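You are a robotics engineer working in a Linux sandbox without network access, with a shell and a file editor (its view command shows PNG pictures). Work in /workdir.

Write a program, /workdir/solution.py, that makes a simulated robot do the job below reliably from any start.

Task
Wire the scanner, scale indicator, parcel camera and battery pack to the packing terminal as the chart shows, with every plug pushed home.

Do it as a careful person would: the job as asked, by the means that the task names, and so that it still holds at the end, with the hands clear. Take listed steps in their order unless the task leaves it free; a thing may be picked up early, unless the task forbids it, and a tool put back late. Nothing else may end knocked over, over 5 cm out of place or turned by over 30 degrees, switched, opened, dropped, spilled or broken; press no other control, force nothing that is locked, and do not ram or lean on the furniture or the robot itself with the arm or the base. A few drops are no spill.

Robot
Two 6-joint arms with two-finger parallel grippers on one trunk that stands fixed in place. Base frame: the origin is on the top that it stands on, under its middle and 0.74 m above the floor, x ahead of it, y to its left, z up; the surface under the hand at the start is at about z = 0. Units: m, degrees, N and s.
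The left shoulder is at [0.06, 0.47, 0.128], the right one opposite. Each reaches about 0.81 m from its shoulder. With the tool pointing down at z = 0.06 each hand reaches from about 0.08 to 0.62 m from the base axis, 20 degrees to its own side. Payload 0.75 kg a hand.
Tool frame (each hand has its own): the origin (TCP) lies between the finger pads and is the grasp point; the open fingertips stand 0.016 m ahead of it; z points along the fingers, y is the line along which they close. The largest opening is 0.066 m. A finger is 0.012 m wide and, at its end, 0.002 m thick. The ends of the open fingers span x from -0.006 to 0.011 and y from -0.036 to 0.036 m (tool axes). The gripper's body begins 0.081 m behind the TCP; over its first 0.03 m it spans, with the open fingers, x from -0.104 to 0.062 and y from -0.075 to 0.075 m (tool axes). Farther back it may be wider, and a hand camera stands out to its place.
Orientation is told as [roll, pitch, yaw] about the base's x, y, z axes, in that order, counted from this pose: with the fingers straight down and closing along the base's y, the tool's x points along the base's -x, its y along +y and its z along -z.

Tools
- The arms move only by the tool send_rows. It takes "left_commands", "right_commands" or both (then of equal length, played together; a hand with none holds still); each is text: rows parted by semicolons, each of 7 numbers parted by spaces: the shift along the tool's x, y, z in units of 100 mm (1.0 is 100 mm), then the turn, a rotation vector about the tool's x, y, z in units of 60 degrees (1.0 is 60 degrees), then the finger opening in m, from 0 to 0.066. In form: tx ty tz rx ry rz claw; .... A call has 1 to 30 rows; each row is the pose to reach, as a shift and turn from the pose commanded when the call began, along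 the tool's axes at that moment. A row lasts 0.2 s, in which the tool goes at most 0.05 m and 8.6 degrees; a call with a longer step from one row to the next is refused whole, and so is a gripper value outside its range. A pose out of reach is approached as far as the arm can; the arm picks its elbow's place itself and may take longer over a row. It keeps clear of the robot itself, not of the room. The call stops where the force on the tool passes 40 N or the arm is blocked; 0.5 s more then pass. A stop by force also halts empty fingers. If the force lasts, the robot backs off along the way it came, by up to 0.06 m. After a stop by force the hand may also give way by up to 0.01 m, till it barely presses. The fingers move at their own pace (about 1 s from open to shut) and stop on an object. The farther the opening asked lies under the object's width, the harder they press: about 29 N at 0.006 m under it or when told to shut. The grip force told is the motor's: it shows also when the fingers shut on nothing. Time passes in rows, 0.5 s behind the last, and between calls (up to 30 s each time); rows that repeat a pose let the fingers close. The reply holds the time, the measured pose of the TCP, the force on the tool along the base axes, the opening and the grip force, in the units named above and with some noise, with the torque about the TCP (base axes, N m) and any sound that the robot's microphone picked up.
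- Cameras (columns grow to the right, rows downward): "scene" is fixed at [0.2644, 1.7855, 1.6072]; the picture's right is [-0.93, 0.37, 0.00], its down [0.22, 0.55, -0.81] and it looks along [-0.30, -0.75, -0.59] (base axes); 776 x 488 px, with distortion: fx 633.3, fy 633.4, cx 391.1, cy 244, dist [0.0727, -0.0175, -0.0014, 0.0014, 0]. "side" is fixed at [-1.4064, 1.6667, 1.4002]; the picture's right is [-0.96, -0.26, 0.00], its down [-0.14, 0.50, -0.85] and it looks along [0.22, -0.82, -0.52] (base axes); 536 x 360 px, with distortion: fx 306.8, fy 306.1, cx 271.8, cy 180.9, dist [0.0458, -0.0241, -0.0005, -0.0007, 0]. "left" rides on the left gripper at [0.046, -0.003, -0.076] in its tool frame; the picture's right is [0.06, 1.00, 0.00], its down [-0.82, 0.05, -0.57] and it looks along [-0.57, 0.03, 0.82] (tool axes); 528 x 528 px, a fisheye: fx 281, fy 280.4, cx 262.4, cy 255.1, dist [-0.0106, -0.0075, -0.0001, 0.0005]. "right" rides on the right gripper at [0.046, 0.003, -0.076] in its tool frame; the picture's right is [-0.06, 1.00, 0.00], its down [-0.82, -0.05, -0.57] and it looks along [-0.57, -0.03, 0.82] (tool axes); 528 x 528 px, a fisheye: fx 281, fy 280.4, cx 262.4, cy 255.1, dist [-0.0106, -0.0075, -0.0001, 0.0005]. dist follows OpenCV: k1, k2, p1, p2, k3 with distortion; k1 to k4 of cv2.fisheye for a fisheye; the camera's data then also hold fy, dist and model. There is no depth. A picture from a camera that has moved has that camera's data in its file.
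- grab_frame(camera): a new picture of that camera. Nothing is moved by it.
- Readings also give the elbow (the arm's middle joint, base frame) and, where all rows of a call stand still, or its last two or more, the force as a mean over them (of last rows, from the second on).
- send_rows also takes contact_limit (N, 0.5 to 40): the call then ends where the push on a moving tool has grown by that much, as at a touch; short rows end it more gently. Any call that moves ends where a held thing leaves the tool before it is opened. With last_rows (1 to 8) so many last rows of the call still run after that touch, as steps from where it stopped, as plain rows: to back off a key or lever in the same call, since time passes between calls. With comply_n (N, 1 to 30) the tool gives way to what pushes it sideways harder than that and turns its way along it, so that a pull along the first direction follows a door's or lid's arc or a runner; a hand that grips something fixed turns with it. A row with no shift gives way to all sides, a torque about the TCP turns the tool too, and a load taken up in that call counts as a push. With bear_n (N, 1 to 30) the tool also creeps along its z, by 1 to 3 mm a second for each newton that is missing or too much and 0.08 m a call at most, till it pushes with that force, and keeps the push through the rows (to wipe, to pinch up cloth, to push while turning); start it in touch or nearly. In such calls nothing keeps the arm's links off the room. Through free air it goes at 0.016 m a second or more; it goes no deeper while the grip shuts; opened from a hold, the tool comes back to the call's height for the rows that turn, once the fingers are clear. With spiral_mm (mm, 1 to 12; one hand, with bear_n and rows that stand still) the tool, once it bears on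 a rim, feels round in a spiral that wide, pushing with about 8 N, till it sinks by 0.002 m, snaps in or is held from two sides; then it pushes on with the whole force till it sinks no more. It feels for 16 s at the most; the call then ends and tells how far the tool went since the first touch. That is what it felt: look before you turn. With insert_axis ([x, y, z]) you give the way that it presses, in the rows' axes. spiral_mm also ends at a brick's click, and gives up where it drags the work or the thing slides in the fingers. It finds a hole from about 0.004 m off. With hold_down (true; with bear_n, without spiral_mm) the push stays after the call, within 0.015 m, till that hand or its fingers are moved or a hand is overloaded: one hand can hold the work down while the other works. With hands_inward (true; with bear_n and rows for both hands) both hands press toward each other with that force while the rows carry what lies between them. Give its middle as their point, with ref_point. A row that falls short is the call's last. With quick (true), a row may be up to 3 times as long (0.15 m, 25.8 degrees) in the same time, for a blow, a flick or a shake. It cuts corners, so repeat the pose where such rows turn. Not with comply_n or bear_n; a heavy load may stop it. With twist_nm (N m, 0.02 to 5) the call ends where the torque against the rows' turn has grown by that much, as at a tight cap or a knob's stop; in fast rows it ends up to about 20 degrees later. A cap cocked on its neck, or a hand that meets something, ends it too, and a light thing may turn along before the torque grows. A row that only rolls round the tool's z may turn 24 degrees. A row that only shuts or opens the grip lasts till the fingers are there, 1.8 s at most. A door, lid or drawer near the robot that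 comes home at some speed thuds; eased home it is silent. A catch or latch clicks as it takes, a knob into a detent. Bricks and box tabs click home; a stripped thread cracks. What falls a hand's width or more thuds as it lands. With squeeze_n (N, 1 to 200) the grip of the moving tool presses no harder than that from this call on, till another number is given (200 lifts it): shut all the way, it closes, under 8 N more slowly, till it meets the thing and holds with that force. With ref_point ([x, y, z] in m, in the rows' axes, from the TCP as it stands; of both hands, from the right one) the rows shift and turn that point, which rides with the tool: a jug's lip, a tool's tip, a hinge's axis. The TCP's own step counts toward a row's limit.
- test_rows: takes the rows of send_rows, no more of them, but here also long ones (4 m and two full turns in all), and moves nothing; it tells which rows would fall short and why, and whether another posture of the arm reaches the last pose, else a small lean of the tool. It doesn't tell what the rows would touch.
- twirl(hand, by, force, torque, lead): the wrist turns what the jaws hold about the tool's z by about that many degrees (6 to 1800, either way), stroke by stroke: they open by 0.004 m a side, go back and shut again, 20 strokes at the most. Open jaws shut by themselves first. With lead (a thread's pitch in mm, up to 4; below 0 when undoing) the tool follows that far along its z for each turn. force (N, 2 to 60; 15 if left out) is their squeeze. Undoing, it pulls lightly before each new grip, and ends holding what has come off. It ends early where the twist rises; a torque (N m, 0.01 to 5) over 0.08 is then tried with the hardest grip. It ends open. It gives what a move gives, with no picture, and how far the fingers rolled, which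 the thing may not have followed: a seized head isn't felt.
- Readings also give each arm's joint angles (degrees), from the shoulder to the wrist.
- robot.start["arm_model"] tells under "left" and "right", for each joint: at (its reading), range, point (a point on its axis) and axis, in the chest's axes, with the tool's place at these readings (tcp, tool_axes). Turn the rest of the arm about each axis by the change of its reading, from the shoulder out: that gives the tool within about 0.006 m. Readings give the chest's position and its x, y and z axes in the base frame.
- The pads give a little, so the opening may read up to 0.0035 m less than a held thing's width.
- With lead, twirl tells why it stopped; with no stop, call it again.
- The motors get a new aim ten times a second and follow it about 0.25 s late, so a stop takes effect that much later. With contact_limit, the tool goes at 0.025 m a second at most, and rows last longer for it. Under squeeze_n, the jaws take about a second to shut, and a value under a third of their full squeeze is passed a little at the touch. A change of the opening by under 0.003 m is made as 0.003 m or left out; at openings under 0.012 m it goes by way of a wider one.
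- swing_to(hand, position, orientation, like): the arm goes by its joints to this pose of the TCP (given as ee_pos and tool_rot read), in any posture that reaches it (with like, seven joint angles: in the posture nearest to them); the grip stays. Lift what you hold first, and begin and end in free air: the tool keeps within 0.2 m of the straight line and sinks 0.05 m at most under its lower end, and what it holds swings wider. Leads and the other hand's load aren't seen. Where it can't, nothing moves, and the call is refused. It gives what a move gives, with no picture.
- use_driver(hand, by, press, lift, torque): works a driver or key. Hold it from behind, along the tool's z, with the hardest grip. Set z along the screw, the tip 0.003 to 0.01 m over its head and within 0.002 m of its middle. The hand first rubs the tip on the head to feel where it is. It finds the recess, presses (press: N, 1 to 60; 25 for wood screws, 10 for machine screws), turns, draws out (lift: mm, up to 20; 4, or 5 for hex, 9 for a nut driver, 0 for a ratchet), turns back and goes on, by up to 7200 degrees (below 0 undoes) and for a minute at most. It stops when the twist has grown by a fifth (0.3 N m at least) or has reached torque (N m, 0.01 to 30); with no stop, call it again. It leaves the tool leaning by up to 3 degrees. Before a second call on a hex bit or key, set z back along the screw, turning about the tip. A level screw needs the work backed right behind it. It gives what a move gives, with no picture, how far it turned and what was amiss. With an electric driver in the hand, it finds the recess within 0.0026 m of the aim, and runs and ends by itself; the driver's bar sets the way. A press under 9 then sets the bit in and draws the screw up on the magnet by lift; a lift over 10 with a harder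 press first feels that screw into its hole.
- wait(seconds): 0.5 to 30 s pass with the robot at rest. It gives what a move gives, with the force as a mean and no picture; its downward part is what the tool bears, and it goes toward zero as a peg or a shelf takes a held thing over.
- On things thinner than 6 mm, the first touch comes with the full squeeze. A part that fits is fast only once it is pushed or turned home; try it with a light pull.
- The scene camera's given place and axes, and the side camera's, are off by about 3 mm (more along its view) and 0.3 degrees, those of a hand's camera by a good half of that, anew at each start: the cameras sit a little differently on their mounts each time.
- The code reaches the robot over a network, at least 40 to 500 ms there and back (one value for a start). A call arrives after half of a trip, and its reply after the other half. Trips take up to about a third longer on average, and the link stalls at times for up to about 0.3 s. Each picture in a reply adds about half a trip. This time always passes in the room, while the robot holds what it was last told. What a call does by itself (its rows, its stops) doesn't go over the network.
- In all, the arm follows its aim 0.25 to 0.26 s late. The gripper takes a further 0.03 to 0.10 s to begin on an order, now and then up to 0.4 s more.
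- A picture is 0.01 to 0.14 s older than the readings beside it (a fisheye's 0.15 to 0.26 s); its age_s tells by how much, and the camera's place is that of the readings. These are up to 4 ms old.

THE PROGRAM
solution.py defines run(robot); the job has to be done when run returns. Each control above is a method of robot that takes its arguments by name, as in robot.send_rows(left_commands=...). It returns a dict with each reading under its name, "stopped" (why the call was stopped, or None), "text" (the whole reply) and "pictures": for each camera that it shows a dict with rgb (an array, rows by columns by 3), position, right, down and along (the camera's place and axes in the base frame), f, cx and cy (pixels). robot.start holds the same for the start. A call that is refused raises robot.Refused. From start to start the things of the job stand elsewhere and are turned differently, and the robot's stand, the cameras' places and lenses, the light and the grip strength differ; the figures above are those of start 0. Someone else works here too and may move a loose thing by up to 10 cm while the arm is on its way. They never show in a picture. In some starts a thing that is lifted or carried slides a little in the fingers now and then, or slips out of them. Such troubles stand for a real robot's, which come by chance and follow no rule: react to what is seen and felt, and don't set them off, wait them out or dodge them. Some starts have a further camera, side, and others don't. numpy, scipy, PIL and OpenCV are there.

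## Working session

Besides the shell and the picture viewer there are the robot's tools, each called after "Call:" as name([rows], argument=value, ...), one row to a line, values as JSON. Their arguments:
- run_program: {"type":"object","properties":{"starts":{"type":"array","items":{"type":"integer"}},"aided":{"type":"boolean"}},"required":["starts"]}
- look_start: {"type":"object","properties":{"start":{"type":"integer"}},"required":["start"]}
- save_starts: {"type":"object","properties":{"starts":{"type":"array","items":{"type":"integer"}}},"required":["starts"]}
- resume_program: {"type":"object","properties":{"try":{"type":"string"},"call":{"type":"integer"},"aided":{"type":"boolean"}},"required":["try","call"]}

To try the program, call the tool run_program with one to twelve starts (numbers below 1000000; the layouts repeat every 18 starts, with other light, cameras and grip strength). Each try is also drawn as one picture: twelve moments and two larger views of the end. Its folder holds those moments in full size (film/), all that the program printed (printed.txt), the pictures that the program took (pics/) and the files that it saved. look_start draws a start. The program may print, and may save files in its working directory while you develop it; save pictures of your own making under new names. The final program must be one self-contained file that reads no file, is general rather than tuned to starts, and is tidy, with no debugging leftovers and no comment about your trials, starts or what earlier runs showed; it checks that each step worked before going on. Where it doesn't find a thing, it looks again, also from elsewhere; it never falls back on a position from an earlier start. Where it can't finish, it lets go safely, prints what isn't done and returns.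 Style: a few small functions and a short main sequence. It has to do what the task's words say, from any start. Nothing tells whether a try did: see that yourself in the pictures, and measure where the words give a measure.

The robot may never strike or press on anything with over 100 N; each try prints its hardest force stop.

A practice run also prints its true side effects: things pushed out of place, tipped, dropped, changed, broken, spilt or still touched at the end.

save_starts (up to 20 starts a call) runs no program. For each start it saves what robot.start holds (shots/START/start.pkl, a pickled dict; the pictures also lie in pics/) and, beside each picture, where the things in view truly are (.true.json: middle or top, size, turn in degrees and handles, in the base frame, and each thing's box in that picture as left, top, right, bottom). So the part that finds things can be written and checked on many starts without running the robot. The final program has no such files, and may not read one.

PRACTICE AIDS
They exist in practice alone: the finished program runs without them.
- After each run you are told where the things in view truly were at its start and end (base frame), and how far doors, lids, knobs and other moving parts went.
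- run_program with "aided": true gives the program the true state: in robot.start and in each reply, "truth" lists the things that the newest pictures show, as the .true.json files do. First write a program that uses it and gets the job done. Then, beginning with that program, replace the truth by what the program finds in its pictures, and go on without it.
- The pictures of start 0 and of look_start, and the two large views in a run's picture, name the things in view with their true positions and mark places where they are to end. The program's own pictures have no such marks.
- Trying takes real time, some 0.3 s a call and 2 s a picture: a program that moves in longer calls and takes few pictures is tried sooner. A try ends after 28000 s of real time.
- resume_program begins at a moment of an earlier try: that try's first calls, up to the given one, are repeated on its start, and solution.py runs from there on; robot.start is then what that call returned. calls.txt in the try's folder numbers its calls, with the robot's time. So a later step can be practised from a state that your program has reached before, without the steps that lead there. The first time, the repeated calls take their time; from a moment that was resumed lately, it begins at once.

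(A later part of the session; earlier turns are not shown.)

Call:
run_program(starts=[1,2,3,4,5,6,7,8,9], aided=true)

```text
start 1: the program ran to its end; ended at 24 s after 16 calls; force stops 0; side effects: none; picture: runs/013_start1/film.png
truly, at the start (base frame, m): yellow lead middle [0.246, 0.325, 0.003]; yellow plug middle [0.365, 0.313, 0.006], turned -117.0 degrees; yellow plug middle [0.326, 0.237, 0.006], turned -117.0 degrees; white lead middle [0.272, 0.052, 0.004]; white plug middle [0.34, 0.154, 0.006], turned -56.0 degrees; white plug middle [0.388, 0.082, 0.006], turned -53.0 degrees; blue lead middle [0.32, -0.004, 0.003]; blue plug middle [0.439, 0.021, 0.007], turned -99.0 degrees; blue plug middle [0.425, -0.064, 0.007], turned -99.0 degrees; red lead middle [0.24, -0.189, 0.003]; red plug middle [0.346, -0.133, 0.007], turned -84.0 degrees; red plug middle [0.356, -0.218, 0.007], turned -84.0 degrees; long divider strip middle [0.336, -0.35, 0.033], turned -90.0 degrees; short divider strip middle [0.38, -0.35, 0.033], turned -90.0 degrees; long divider strip middle [0.292, -0.35, 0.033], turned -90.0 degrees; short divider strip middle [0.424, -0.35, 0.033], turned -90.0 degrees
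truly, at the end (base frame, m): yellow lead middle [0.246, 0.325, 0.003]; yellow plug middle [0.365, 0.313, 0.006], turned -117.0 degrees; yellow plug middle [0.326, 0.237, 0.006], turned -117.0 degrees; white lead middle [0.272, 0.052, 0.004]; white plug middle [0.34, 0.154, 0.006], turned -56.0 degrees; white plug middle [0.388, 0.082, 0.006], turned -53.0 degrees; blue lead middle [0.32, -0.004, 0.003]; blue plug middle [0.439, 0.021, 0.007], turned -99.0 degrees; blue plug middle [0.425, -0.064, 0.007], turned -99.0 degrees; red lead middle [0.24, -0.189, 0.003]; red plug middle [0.346, -0.133, 0.007], turned -84.0 degrees; red plug middle [0.356, -0.218, 0.007], turned -84.0 degrees; long divider strip middle [0.336, -0.35, 0.033], turned -90.0 degrees; short divider strip middle [0.38, -0.35, 0.033], turned -90.0 degrees; long divider strip middle [0.292, -0.35, 0.033], turned -90.0 degrees; strip stand middle [0.358, -0.35, 0.011], turned -90.0 degrees
True [462.07  62.79  -0.82]
survey left -0.11 0.26 {'yellow': [[-0.146, 0.167], [-0.107, 0.243]], 'white': [], 'blue': [], 'red': []}
survey left -0.11 0.12 {'yellow': [[-0.107, 0.243], [-0.146, 0.167]], 'white': [[-0.135, 0.083], [-0.087, 0.011]], 'blue': [[-0.049, -0.134]], 'red': []}
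survey left -0.11 -0.02 {'yellow': [[-0.107, 0.243], [-0.146, 0.167]], 'white': [[-0.086, 0.011], [-0.135, 0.083]], 'blue': [[-0.036, -0.049], [-0.049, -0.134]], 'red': []}
survey right -0.11 -0.16 {'yellow': [[-0.107, 0.243], [-0.146, 0.167]], 'white': [[-0.086, 0.011], [-0.135, 0.083]], 'blue': [[-0.049, -0.134], [-0.036, -0.049]], 'red': [[-0.117, -0.288], [-0.126, -0.203]]}

start 2: the program ran to its end; ended at 19 s after 11 calls; force stops 0; side effects: none; picture: runs/013_start2/film.png
truly, at the start (base frame, m): yellow lead middle [0.279, 0.344, 0.003]; yellow plug middle [0.397, 0.357, 0.006], turned -105.0 degrees; yellow plug middle [0.375, 0.274, 0.006], turned -105.0 degrees; white lead middle [0.306, 0.121, 0.003]; white plug middle [0.413, 0.179, 0.006], turned -82.0 degrees; white plug middle [0.425, 0.094, 0.006], turned -82.0 degrees; blue lead middle [0.268, -0.013, 0.003]; blue plug middle [0.383, 0.028, 0.007], turned -92.0 degrees; blue plug middle [0.38, -0.058, 0.007], turned -91.0 degrees; red lead middle [0.268, -0.073, 0.004]; red plug middle [0.374, -0.019, 0.007], turned -86.0 degrees; red plug middle [0.383, -0.104, 0.007], turned -84.0 degrees; long divider strip middle [0.336, -0.35, 0.033], turned -90.0 degrees; short divider strip middle [0.38, -0.35, 0.033], turned -90.0 degrees; long divider strip middle [0.292, -0.35, 0.033], turned -90.0 degrees; short divider strip middle [0.424, -0.35, 0.033], turned -90.0 degrees
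truly, at the end (base frame, m): yellow lead middle [0.279, 0.344, 0.003]; yellow plug middle [0.397, 0.357, 0.006], turned -105.0 degrees; yellow plug middle [0.375, 0.274, 0.006], turned -105.0 degrees; white lead middle [0.306, 0.121, 0.003]; white plug middle [0.413, 0.179, 0.006], turned -82.0 degrees; white plug middle [0.425, 0.094, 0.006], turned -82.0 degrees; blue lead middle [0.268, -0.013, 0.003]; blue plug middle [0.383, 0.028, 0.007], turned -92.0 degrees; blue plug middle [0.38, -0.058, 0.007], turned -91.0 degrees; red lead middle [0.268, -0.073, 0.004]; red plug middle [0.374, -0.019, 0.007], turned -86.0 degrees; red plug middle [0.383, -0.104, 0.007], turned -84.0 degrees; long divider strip middle [0.292, -0.35, 0.033], turned -90.0 degrees; long divider strip middle [0.336, -0.35, 0.033], turned -90.0 degrees; short divider strip middle [0.38, -0.35, 0.033], turned -90.0 degrees; strip stand middle [0.358, -0.35, 0.011], turned -90.0 degrees
True [483.52  70.44  -0.21]
survey left -0.11 0.26 {'yellow': [[-0.075, 0.287], [-0.097, 0.204]], 'white': [[-0.051, 0.024], [-0.063, 0.109]], 'blue': [], 'red': []}
survey left -0.11 0.12 {'yellow': [[-0.075, 0.287], [-0.097, 0.204]], 'white': [[-0.062, 0.109], [-0.051, 0.024]], 'blue': [[-0.091, -0.041]], 'red': [[-0.099, -0.089]]}
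survey left -0.11 -0.02 {'yellow': [[-0.097, 0.205], [-0.075, 0.287]], 'white': [[-0.062, 0.109], [-0.049, 0.024]], 'blue': [[-0.094, -0.127], [-0.091, -0.041]], 'red': [[-0.089, -0.175], [-0.099, -0.089]]}

start 3: the program ran to its end; ended at 26 s after 18 calls; force stops 0; side effects: none; picture: runs/013_start3/film.png
truly, at the start (base frame, m): yellow lead middle [0.28, 0.267, 0.003]; yellow plug middle [0.374, 0.34, 0.006], turned -73.0 degrees; yellow plug middle [0.399, 0.259, 0.006], turned -74.0 degrees; white lead middle [0.269, 0.22, 0.005]; white plug middle [0.391, 0.194, 0.006], turned -119.0 degrees; white plug middle [0.342, 0.129, 0.006], turned -118.0 degrees; blue lead middle [0.325, -0.013, 0.003]; blue plug middle [0.416, 0.067, 0.007], turned -70.0 degrees; blue plug middle [0.446, -0.014, 0.007], turned -70.0 degrees; red lead middle [0.231, -0.174, 0.003]; red plug middle [0.329, -0.105, 0.007], turned -76.0 degrees; red plug middle [0.35, -0.189, 0.007], turned -76.0 degrees; wiring chart middle [0.686, 0.011, 0.165], turned -91.0 degrees; long divider strip middle [0.336, -0.35, 0.033], turned -90.0 degrees; short divider strip middle [0.38, -0.35, 0.033], turned -90.0 degrees; long divider strip middle [0.292, -0.35, 0.033], turned -90.0 degrees
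truly, at the end (base frame, m): yellow lead middle [0.28, 0.267, 0.003]; yellow plug middle [0.374, 0.34, 0.006], turned -73.0 degrees; yellow plug middle [0.399, 0.259, 0.006], turned -74.0 degrees; white lead middle [0.269, 0.22, 0.005]; white plug middle [0.391, 0.194, 0.006], turned -119.0 degrees; white plug middle [0.342, 0.129, 0.006], turned -118.0 degrees; blue lead middle [0.325, -0.013, 0.003]; blue plug middle [0.416, 0.067, 0.007], turned -70.0 degrees; blue plug middle [0.446, -0.014, 0.007], turned -70.0 degrees; red lead middle [0.231, -0.174, 0.003]; red plug middle [0.329, -0.105, 0.007], turned -76.0 degrees; red plug middle [0.35, -0.189, 0.007], turned -76.0 degrees; long divider strip middle [0.336, -0.35, 0.033], turned -90.0 degrees; short divider strip middle [0.38, -0.35, 0.033], turned -90.0 degrees; long divider strip middle [0.292, -0.35, 0.033], turned -90.0 degrees; strip stand middle [0.358, -0.35, 0.011], turned -90.0 degrees
True [468.3   65.29  -1.23]
survey left -0.11 0.26 {'yellow': [[-0.074, 0.189], [-0.098, 0.27]], 'white': [[-0.084, 0.125]], 'blue': [], 'red': []}
survey left -0.11 0.12 {'yellow': [[-0.098, 0.27], [-0.073, 0.189]], 'white': [[-0.083, 0.125], [-0.133, 0.06]], 'blue': [[-0.058, -0.004]], 'red': []}
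survey left -0.11 -0.02 {'yellow': [[-0.073, 0.189], [-0.098, 0.27]], 'white': [[-0.083, 0.125], [-0.133, 0.06]], 'blue': [[-0.058, -0.004]], 'red': []}
survey right -0.11 -0.16 {'yellow': [[-0.073, 0.189], [-0.098, 0.27]], 'white': [[-0.083, 0.125], [-0.133, 0.06]], 'blue': [[-0.059, -0.003]], 'red': [[-0.121, -0.261], [-0.142, -0.177]]}
survey right -0.11 -0.3 {'yellow': [[-0.073, 0.189], [-0.098, 0.27]], 'white': [[-0.083, 0.125], [-0.133, 0.06]], 'blue': [[-0.029, -0.084], [-0.059, -0.003]], 'red': [[-0.143, -0.176], [-0.121, -0.259]]}

start 4: the program ran to its end; ended at 82 s after 56 calls; force stops 0; side effects: none; picture: runs/013_start4/film.png
truly, at the start (base frame, m): yellow lead middle [0.209, 0.226, 0.004]; yellow plug middle [0.329, 0.221, 0.006], turned -112.0 degrees; yellow plug middle [0.293, 0.143, 0.006], turned -114.0 degrees; white lead middle [0.317, 0.207, 0.003]; white plug middle [0.439, 0.205, 0.006], turned -111.0 degrees; white plug middle [0.408, 0.125, 0.006], turned -112.0 degrees; blue lead middle [0.24, 0.037, 0.003]; blue plug middle [0.361, 0.049, 0.007], turned -105.0 degrees; blue plug middle [0.338, -0.034, 0.007], turned -105.0 degrees; red lead middle [0.306, -0.08, 0.003]; red plug middle [0.427, -0.064, 0.007], turned -107.0 degrees; red plug middle [0.402, -0.147, 0.007], turned -107.0 degrees; long divider strip middle [0.336, -0.35, 0.033], turned -90.0 degrees; short divider strip middle [0.38, -0.35, 0.033], turned -90.0 degrees; long divider strip middle [0.292, -0.35, 0.033], turned -90.0 degrees; short divider strip middle [0.424, -0.35, 0.033], turned -90.0 degrees
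truly, at the end (base frame, m): yellow lead middle [0.209, 0.226, 0.004]; yellow plug middle [0.329, 0.221, 0.006], turned -112.0 degrees; yellow plug middle [0.293, 0.143, 0.006], turned -114.0 degrees; white lead middle [0.317, 0.207, 0.003]; white plug middle [0.439, 0.205, 0.006], turned -111.0 degrees; white plug middle [0.408, 0.125, 0.006], turned -112.0 degrees; blue lead middle [0.24, 0.037, 0.003]; blue plug middle [0.361, 0.049, 0.007], turned -105.0 degrees; blue plug middle [0.338, -0.034, 0.007], turned -105.0 degrees; red lead middle [0.306, -0.08, 0.003]; red plug middle [0.427, -0.064, 0.007], turned -107.0 degrees; red plug middle [0.402, -0.147, 0.007], turned -107.0 degrees; folded orange t-shirt middle [0.29, 0.685, 0.031], turned -89.0 degrees; folded orange t-shirt middle [0.293, 0.689, 0.01], turned -91.0 degrees; wiring chart middle [0.686, 0.07, 0.165], turned -90.0 degrees; long divider strip middle [0.292, -0.35, 0.033], turned -90.0 degrees
]], 'blue': [[-0.136, -0.103], [-0.113, -0.02]], 'red': [[-0.07, -0.216], [-0.045, -0.135]]}
survey right -0.11 -0.16 {'yellow': [[-0.143, 0.152]], 'white': [[-0.067, 0.057], [-0.036, 0.136]], 'blue': [[-0.113, -0.02], [-0.136, -0.103]], 'red': [[-0.045, -0.134], [-0.071, -0.216]]}
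survey right -0.11 -0.3 {'yellow': [[-0.143, 0.152]], 'white': [[-0.067, 0.057], [-0.036, 0.136]], 'blue': [[-0.113, -0.02], [-0.136, -0.103]], 'red': [[-0.044, -0.134], [-0.069, -0.216]]}
survey right -0.08 -1.1102230246251565e-16 {'yellow': [[-0.143, 0.152]], 'white': [[-0.067, 0.056], [-0.036, 0.137]], 'blue': [[-0.113, -0.02], [-0.136, -0.103]], 'red': [[-0.045, -0.134], [-0.069, -0.216]]}
survey left -0.08 0.08999999999999986 {'yellow': [[-0.143, 0.151]], 'white': [[-0.036, 0.136], [-0.067, 0.056]], 'blue': [[-0.114, -0.021], [-0.136, -0.103]], 'red': [[-0.045, -0.135], [-0.069, -0.216]]}
survey left -0.08 -0.09000000000000008 {'yellow': [[-0.143, 0.151]], 'white': [[-0.067, 0.056], [-0.036, 0.136]], 'blue': [[-0.113, -0.02], [-0.136, -0.103]], 'red': [[-0.071, -0.216], [-0.045, -0.134]]}
survey left -0.08 0.17999999999999983 {'yellow': [[-0.143, 0.151]], 'white': [[-0.068, 0.056], [-0.037, 0.136]], 'blue': [[-0.113, -0.02], [-0.136, -0.103]], 'red': [[-0.071, -0.216], [-0.045, -0.134]]}
survey right -0.08 -0.18000000000000005 {'yellow': [[-0.143, 0.151]], 'white': [[-0.068, 0.056], [-0.037, 0.136]], 'blue': [[-0.136, -0.104], [-0.113, -0.02]], 'red': [[-0.045, -0.134], [-0.07, -0.217]]}
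survey left -0.08 0.2699999999999998 {'yellow': [[-0.143, 0.151]], 'white': [[-0.067, 0.057], [-0.036, 0.137]], 'blue': [[-0.136, -0.104], [-0.113, -0.02]], 'red': [[-0.045, -0.134], [-0.07, -0.217]]}
survey right -0.08 -0.27 {'yellow': [[-0.143, 0.151]], 'white': [[-0.067, 0.057], [-0.036, 0.137]], 'blue': [[-0.136, -0.104], [-0.113, -0.02]], 'red': [[-0.045, -0.134], [-0.07, -0.217]]}
survey left -0.08 0.35999999999999976 {'yellow': [[-0.143, 0.151]], 'white': [[-0.036, 0.137], [-0.067, 0.057]], 'blue': [[-0.136, -0.104], [-0.113, -0.02]], 'red': [[-0.045, -0.134], [-0.07, -0.217]]}
survey right -0.08 -0.36 {'yellow': [[-0.143, 0.151]], 'white': [[-0.036, 0.137], [-0.067, 0.057]], 'blue': [[-0.136, -0.104], [-0.113, -0.02]], 'red': [[-0.07, -0.216], [-0.045, -0.133]]}
survey right -0.2 -1.1102230246251565e-16 {'yellow': [[-0.143, 0.152], [-0.179, 0.073]], 'white': [[-0.067, 0.056], [-0.036, 0.137]], 'blue': [[-0.136, -0.104], [-0.113, -0.021]], 'red': [[-0.07, -0.216], [-0.045, -0.133]]}

start 5: the program ran to its end; ended at 22 s after 13 calls; force stops 0; side effects: none; picture: runs/013_start5/film.png
truly, at the start (base frame, m): yellow lead middle [0.299, 0.444, 0.003]; yellow plug middle [0.417, 0.463, 0.006], turned -102.0 degrees; yellow plug middle [0.399, 0.379, 0.006], turned -102.0 degrees; white lead middle [0.243, 0.109, 0.004]; white plug middle [0.348, 0.175, 0.006], turned -83.0 degrees; white plug middle [0.362, 0.081, 0.006], turned -78.0 degrees; blue lead middle [0.319, 0.058, 0.003]; blue plug middle [0.409, 0.131, 0.007], turned -79.0 degrees; blue plug middle [0.446, 0.051, 0.007], turned -72.0 degrees; red lead middle [0.294, -0.118, 0.003]; red plug middle [0.399, -0.061, 0.007], turned -83.0 degrees; red plug middle [0.41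, -0.146, 0.007], turned -83.0 degrees; long divider strip middle [0.292, -0.25, 0.033], turned -90.0 degrees; long divider strip middle [0.336, -0.25, 0.033], turned -90.0 degrees; short divider strip middle [0.38, -0.25, 0.033], turned -90.0 degrees; strip stand middle [0.358, -0.25, 0.011], turned -90.0 degrees
truly, at the end (base frame, m): yellow lead middle [0.299, 0.444, 0.003]; yellow plug middle [0.417, 0.463, 0.006], turned -102.0 degrees; yellow plug middle [0.399, 0.379, 0.006], turned -102.0 degrees; white lead middle [0.243, 0.109, 0.004]; white plug middle [0.348, 0.175, 0.006], turned -83.0 degrees; white plug middle [0.362, 0.081, 0.006], turned -78.0 degrees; blue lead middle [0.319, 0.058, 0.003]; blue plug middle [0.409, 0.131, 0.007], turned -79.0 degrees; blue plug middle [0.446, 0.051, 0.007], turned -72.0 degrees; red lead middle [0.294, -0.118, 0.003]; red plug middle [0.399, -0.061, 0.007], turned -83.0 degrees; red plug middle [0.41, -0.146, 0.007], turned -83.0 degrees; ink carton middle [0.358, -0.45, 0.025], turned -90.0 degrees; long divider strip middle [0.292, -0.25, 0.033], turned -90.0 degrees; long divider strip middle [0.336, -0.25, 0.033], turned -90.0 degrees; short divider strip middle [0.38, -0.25, 0.033], turned -90.0 degrees
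True [ 479.74  186.38    1.48]
survey left -0.11 0.26 {'yellow': [[-0.053, 0.281], [-0.07, 0.195]], 'white': [], 'blue': [], 'red': []}
survey left -0.11 0.12 {'yellow': [[-0.055, 0.293], [-0.073, 0.208]], 'white': [[-0.127, 0.005]], 'blue': [[-0.066, -0.04]], 'red': []}
survey left -0.11 -0.02 {'yellow': [[-0.073, 0.21], [-0.055, 0.293]], 'white': [[-0.113, -0.089], [-0.127, 0.005]], 'blue': [[-0.066, -0.04]], 'red': [[-0.074, -0.231]]}
survey left -0.11 -0.16 {'yellow': [[-0.073, 0.21], [-0.055, 0.293]], 'white': [[-0.127, 0.005], [-0.113, -0.089]], 'blue': [[-0.028, -0.119], [-0.066, -0.039]], 'red': [[-0.063, -0.316], [-0.074, -0.231]]}

start 6: the program ran to its end; ended at 80 s after 53 calls; force stops 0; side effects: none; picture: runs/013_start6/film.png
truly, at the start (base frame, m): yellow lead middle [0.173, 0.263, 0.004]; yellow plug middle [0.29, 0.283, 0.006], turned -102.0 degrees; yellow plug middle [0.274, 0.199, 0.006], turned -101.0 degrees; white lead middle [0.288, 0.275, 0.003]; white plug middle [0.408, 0.255, 0.006], turned -120.0 degrees; white plug middle [0.364, 0.18, 0.006], turned -120.0 degrees; blue lead middle [0.317, 0.023, 0.003]; blue plug middle [0.394, 0.117, 0.007], turned -60.0 degrees; blue plug middle [0.436, 0.042, 0.007], turned -60.0 degrees; red lead middle [0.327, -0.125, 0.003]; red plug middle [0.395, -0.027, 0.007], turned -56.0 degrees; red plug middle [0.443, -0.098, 0.007], turned -56.0 degrees; long divider strip middle [0.292, -0.3, 0.033], turned -90.0 degrees; long divider strip middle [0.336, -0.3, 0.033], turned -90.0 degrees; short divider strip middle [0.38, -0.3, 0.033], turned -90.0 degrees; strip stand middle [0.358, -0.3, 0.011], turned -90.0 degrees
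truly, at the end (base frame, m): yellow lead middle [0.173, 0.263, 0.004]; yellow plug middle [0.29, 0.283, 0.006], turned -102.0 degrees; yellow plug middle [0.274, 0.199, 0.006], turned -101.0 degrees; white lead middle [0.288, 0.275, 0.003]; white plug middle [0.408, 0.255, 0.006], turned -120.0 degrees; white plug middle [0.364, 0.18, 0.006], turned -120.0 degrees; blue lead middle [0.317, 0.023, 0.003]; blue plug middle [0.394, 0.117, 0.007], turned -60.0 degrees; blue plug middle [0.436, 0.042, 0.007], turned -60.0 degrees; red lead middle [0.327, -0.125, 0.003]; red plug middle [0.395, -0.027, 0.007], turned -56.0 degrees; red plug middle [0.443, -0.098, 0.007], turned -56.0 degrees; long divider strip middle [0.292, -0.3, 0.033], turned -90.0 degrees; long divider strip middle [0.336, -0.3, 0.033], turned -90.0 degrees; short divider strip middle [0.38, -0.3, 0.033], turned -90.0 degrees; strip stand middle [0.358, -0.3, 0.011], turned -90.0 degrees
0.135], [-0.111, 0.062]], 'blue': [[-0.038, -0.078], [-0.08, -0.004]], 'red': []}
survey left -0.11 -0.02 {'yellow': [], 'white': [[-0.067, 0.136], [-0.111, 0.061]], 'blue': [[-0.08, -0.004], [-0.038, -0.078]], 'red': [[-0.077, -0.147], [-0.029, -0.219]]}
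survey left -0.11 -0.16 {'yellow': [], 'white': [[-0.067, 0.136], [-0.111, 0.061]], 'blue': [[-0.08, -0.004], [-0.038, -0.078]], 'red': [[-0.077, -0.146], [-0.029, -0.218]]}
survey right -0.11 -0.3 {'yellow': [], 'white': [[-0.067, 0.136], [-0.111, 0.061]], 'blue': [[-0.08, -0.004], [-0.038, -0.078]], 'red': [[-0.077, -0.146], [-0.029, -0.218]]}
survey left -0.08 -1.1102230246251565e-16 {'yellow': [], 'white': [[-0.067, 0.136], [-0.111, 0.062]], 'blue': [[-0.08, -0.004], [-0.038, -0.079]], 'red': [[-0.029, -0.218], [-0.077, -0.147]]}
survey left -0.08 0.08999999999999986 {'yellow': [], 'white': [[-0.067, 0.135], [-0.111, 0.062]], 'blue': [[-0.037, -0.079], [-0.08, -0.004]], 'red': [[-0.029, -0.218], [-0.077, -0.147]]}
survey left -0.08 -0.09000000000000008 {'yellow': [], 'white': [[-0.067, 0.137], [-0.111, 0.062]], 'blue': [[-0.038, -0.079], [-0.081, -0.004]], 'red': [[-0.077, -0.146], [-0.029, -0.218]]}
survey left -0.08 0.17999999999999983 {'yellow': [], 'white': [[-0.067, 0.136], [-0.111, 0.062]], 'blue': [[-0.08, -0.005], [-0.038, -0.079]], 'red': [[-0.077, -0.146], [-0.029, -0.218]]}
survey left -0.08 -0.18000000000000005 {'yellow': [], 'white': [[-0.067, 0.136], [-0.111, 0.062]], 'blue': [[-0.038, -0.078], [-0.08, -0.005]], 'red': [[-0.029, -0.218], [-0.077, -0.146]]}
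survey left -0.08 0.2699999999999998 {'yellow': [], 'white': [[-0.067, 0.136], [-0.111, 0.062]], 'blue': [[-0.038, -0.078], [-0.08, -0.005]], 'red': [[-0.029, -0.218], [-0.077, -0.146]]}
survey right -0.08 -0.27 {'yellow': [], 'white': [[-0.067, 0.136], [-0.111, 0.062]], 'blue': [[-0.038, -0.078], [-0.08, -0.005]], 'red': [[-0.029, -0.218], [-0.077, -0.146]]}
survey left -0.08 0.35999999999999976 {'yellow': [], 'white': [[-0.067, 0.136], [-0.111, 0.062]], 'blue': [[-0.038, -0.078], [-0.08, -0.005]], 'red': [[-0.029, -0.218], [-0.077, -0.146]]}
survey right -0.08 -0.36 {'yellow': [], 'white': [[-0.067, 0.136], [-0.111, 0.062]], 'blue': [[-0.038, -0.078], [-0.08, -0.005]], 'red': [[-0.029, -0.218], [-0.077, -0.146]]}
survey left -0.2 -1.1102230246251565e-16 {'yellow': [[-0.182, 0.164], [-0.198, 0.079]], 'white': [[-0.067, 0.136], [-0.111, 0.062]], 'blue': [[-0.081, -0.004], [-0.038, -0.079]], 'red': [[-0.029, -0.218], [-0.077, -0.146]]}

start 7: the program ran to its end; ended at 28 s after 18 calls; force stops 0; side effects: none; picture: runs/013_start7/film.png
truly, at the start (base frame, m): yellow lead middle [0.316, 0.368, 0.003]; yellow plug middle [0.436, 0.369, 0.006], turned -110.0 degrees; yellow plug middle [0.406, 0.289, 0.006], turned -110.0 degrees; white lead middle [0.249, 0.156, 0.003]; white plug middle [0.363, 0.199, 0.006], turned -90.0 degrees; white plug middle [0.362, 0.113, 0.006], turned -90.0 degrees; blue lead middle [0.274, 0.051, 0.003]; blue plug middle [0.395, 0.05, 0.007], turned -111.0 degrees; blue plug middle [0.364, -0.03, 0.007], turned -111.0 degrees; red lead middle [0.347, -0.251, 0.003]; red plug middle [0.443, -0.185, 0.007], turned -73.0 degrees; red plug middle [0.468, -0.267, 0.007], turned -73.0 degrees; wiring chart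 middle [0.668, 0.071, 0.165], turned -93.0 degrees; long divider strip middle [0.292, -0.35, 0.033], turned -90.0 degrees; long divider strip middle [0.336, -0.35, 0.033], turned -90.0 degrees; short divider strip middle [0.38, -0.35, 0.033], turned -90.0 degrees
truly, at the end (base frame, m): yellow lead middle [0.316, 0.368, 0.003]; yellow plug middle [0.436, 0.369, 0.006], turned -110.0 degrees; yellow plug middle [0.406, 0.289, 0.006], turned -110.0 degrees; white lead middle [0.249, 0.156, 0.003]; white plug middle [0.363, 0.199, 0.006], turned -90.0 degrees; white plug middle [0.362, 0.113, 0.006], turned -90.0 degrees; blue lead middle [0.274, 0.051, 0.003]; blue plug middle [0.395, 0.05, 0.007], turned -111.0 degrees; blue plug middle [0.364, -0.03, 0.007], turned -111.0 degrees; red lead middle [0.347, -0.251, 0.003]; red plug middle [0.443, -0.185, 0.007], turned -73.0 degrees; red plug middle [0.468, -0.267, 0.007], turned -73.0 degrees; short divider strip middle [0.38, -0.35, 0.033], turned -90.0 degrees; long divider strip middle [0.336, -0.35, 0.033], turned -90.0 degrees; short divider strip middle [0.424, -0.35, 0.033], turned -90.0 degrees; strip stand middle [0.358, -0.35, 0.011], turned -90.0 degrees
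True [ 481.17   77.66    1.64]
survey left -0.11 0.26 {'yellow': [[-0.037, 0.299], [-0.066, 0.218]], 'white': [[-0.112, 0.129]], 'blue': [], 'red': []}
survey left -0.11 0.12 {'yellow': [[-0.067, 0.219], [-0.037, 0.299]], 'white': [[-0.112, 0.043], [-0.112, 0.128]], 'blue': [[-0.079, -0.019]], 'red': []}
survey left -0.11 -0.02 {'yellow': [[-0.067, 0.22], [-0.037, 0.299]], 'white': [[-0.113, 0.042], [-0.112, 0.128]], 'blue': [[-0.11, -0.1], [-0.079, -0.019]], 'red': [[-0.029, -0.254]]}
survey right -0.11 -0.16 {'yellow': [[-0.067, 0.22], [-0.037, 0.299]], 'white': [[-0.113, 0.042], [-0.112, 0.128]], 'blue': [[-0.122, -0.1], [-0.084, -0.019]], 'red': [[-0.029, -0.254]]}
survey right -0.11 -0.3 {'yellow': [[-0.067, 0.22], [-0.037, 0.299]], 'white': [[-0.113, 0.042], [-0.112, 0.128]], 'blue': [[-0.122, -0.1], [-0.084, -0.019]], 'red': [[-0.028, -0.344], [-0.043, -0.261]]}

start 8: the program ran to its end; ended at 18 s after 11 calls; force stops 0; side effects: none; picture: runs/013_start8/film.png
truly, at the start (base frame, m): yellow lead middle [0.31, 0.241, 0.003]; yellow plug middle [0.396, 0.324, 0.006], turned -67.0 degrees; yellow plug middle [0.43, 0.245, 0.006], turned -67.0 degrees; white lead middle [0.24, 0.113, 0.003]; white plug middle [0.353, 0.156, 0.006], turned -90.0 degrees; white plug middle [0.353, 0.07, 0.006], turned -90.0 degrees; blue lead middle [0.302, 0.006, 0.003]; blue plug middle [0.421, 0.025, 0.007], turned -102.0 degrees; blue plug middle [0.404, -0.06, 0.007], turned -102.0 degrees; red lead middle [0.323, -0.193, 0.003]; red plug middle [0.411, -0.112, 0.007], turned -69.0 degrees; red plug middle [0.442, -0.192, 0.007], turned -69.0 degrees; long divider strip middle [0.336, -0.35, 0.033], turned -90.0 degrees; short divider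 strip middle [0.38, -0.35, 0.033], turned -90.0 degrees; long divider strip middle [0.292, -0.35, 0.033], turned -90.0 degrees; short divider strip middle [0.424, -0.35, 0.033], turned -90.0 degrees
truly, at the end (base frame, m): yellow lead middle [0.31, 0.241, 0.003]; yellow plug middle [0.396, 0.324, 0.006], turned -67.0 degrees; yellow plug middle [0.43, 0.245, 0.006], turned -67.0 degrees; white lead middle [0.24, 0.113, 0.003]; white plug middle [0.353, 0.156, 0.006], turned -90.0 degrees; white plug middle [0.353, 0.07, 0.006], turned -90.0 degrees; blue lead middle [0.302, 0.006, 0.003]; blue plug middle [0.421, 0.025, 0.007], turned -102.0 degrees; blue plug middle [0.404, -0.06, 0.007], turned -102.0 degrees; red lead middle [0.323, -0.193, 0.003]; red plug middle [0.411, -0.112, 0.007], turned -69.0 degrees; red plug middle [0.442, -0.192, 0.007], turned -69.0 degrees; long divider strip middle [0.292, -0.35, 0.033], turned -90.0 degrees; long divider strip middle [0.336, -0.35, 0.033], turned -90.0 degrees; short divider strip middle [0.38, -0.35, 0.033], turned -90.0 degrees; strip stand middle [0.358, -0.35, 0.011], turned -90.0 degrees
True [464.44  60.88  -0.87]
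survey left -0.11 0.26 {'yellow': [[-0.076, 0.254]], 'white': [[-0.122, 0.088]], 'blue': [], 'red': []}
survey left -0.11 0.12 {'yellow': [[-0.076, 0.255], [-0.043, 0.175]], 'white': [[-0.122, 0.001], [-0.121, 0.086]], 'blue': [[-0.053, -0.045]], 'red': []}
survey left -0.11 -0.02 {'yellow': [[-0.043, 0.176], [-0.076, 0.255]], 'white': [[-0.122, 0.086], [-0.122, 0.0]], 'blue': [[-0.053, -0.045], [-0.071, -0.129]], 'red': [[-0.061, -0.182], [-0.03, -0.262]]}

start 9: the program ran to its end; ended at 26 s after 13 calls; force stops 0; side effects: none; picture: runs/013_start9/film.png
truly, at the start (base frame, m): yellow lead middle [0.321, 0.419, 0.003]; yellow plug middle [0.437, 0.391, 0.006], turned -125.0 degrees; yellow plug middle [0.387, 0.32, 0.006], turned -125.0 degrees; white lead middle [0.242, 0.223, 0.004]; white plug middle [0.356, 0.267, 0.006], turned -90.0 degrees; white plug middle [0.356, 0.181, 0.006], turned -90.0 degrees; blue lead middle [0.282, 0.182, 0.003]; blue plug middle [0.393, 0.23, 0.007], turned -87.0 degrees; blue plug middle [0.397, 0.144, 0.007], turned -87.0 degrees; red lead middle [0.248, 0.019, 0.003]; red plug middle [0.365, -0.004, 0.007], turned -123.0 degrees; red plug middle [0.319, -0.077, 0.007], turned -123.0 degrees; ink carton middle [0.358, -0.45, 0.025], turned -90.0 degrees; green ink bottle middle [0.431, -0.59, 0.04], turned -110.0 degrees; blue ink bottle middle [0.357, -0.59, 0.04], turned -110.0 degrees; green ink bottle middle [0.283, -0.59, 0.04], turned -90.0 degrees
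truly, at the end (base frame, m): yellow lead middle [0.321, 0.419, 0.003]; yellow plug middle [0.437, 0.391, 0.006], turned -125.0 degrees; yellow plug middle [0.387, 0.32, 0.006], turned -125.0 degrees; white lead middle [0.242, 0.223, 0.004]; white plug middle [0.356, 0.267, 0.006], turned -90.0 degrees; white plug middle [0.356, 0.181, 0.006], turned -90.0 degrees; blue lead middle [0.282, 0.182, 0.003]; blue plug middle [0.393, 0.23, 0.007], turned -87.0 degrees; blue plug middle [0.397, 0.144, 0.007], turned -87.0 degrees; red lead middle [0.248, 0.019, 0.003]; red plug middle [0.365, -0.004, 0.007], turned -123.0 degrees; red plug middle [0.319, -0.077, 0.007], turned -123.0 degrees; ink carton middle [0.358, -0.45, 0.025], turned -90.0 degrees; long divider strip middle [0.292, -0.25, 0.033], turned -90.0 degrees; long divider strip middle [0.336, -0.25, 0.033], turned -90.0 degrees; short divider strip middle [0.38, -0.25, 0.033], turned -90.0 degrees
True [482.73 152.77  -3.43]
survey left -0.11 0.26 {'yellow': [[-0.087, 0.149], [-0.037, 0.22]], 'white': [[-0.122, 0.097]], 'blue': [[-0.084, 0.059]], 'red': []}
survey left -0.11 0.12 {'yellow': [[-0.085, 0.15], [-0.037, 0.22]], 'white': [[-0.119, 0.097], [-0.119, 0.011]], 'blue': [[-0.078, -0.025], [-0.082, 0.06]], 'red': []}
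survey left -0.11 -0.02 {'yellow': [[-0.085, 0.151], [-0.037, 0.22]], 'white': [[-0.119, 0.097], [-0.118, 0.011]], 'blue': [[-0.082, 0.06], [-0.077, -0.026]], 'red': [[-0.107, -0.174]]}
survey left -0.11 -0.16 {'yellow': [[-0.085, 0.151], [-0.037, 0.22]], 'white': [[-0.118, 0.012], [-0.119, 0.097]], 'blue': [[-0.077, -0.025], [-0.081, 0.062]], 'red': [[-0.154, -0.247], [-0.107, -0.174]]}
```

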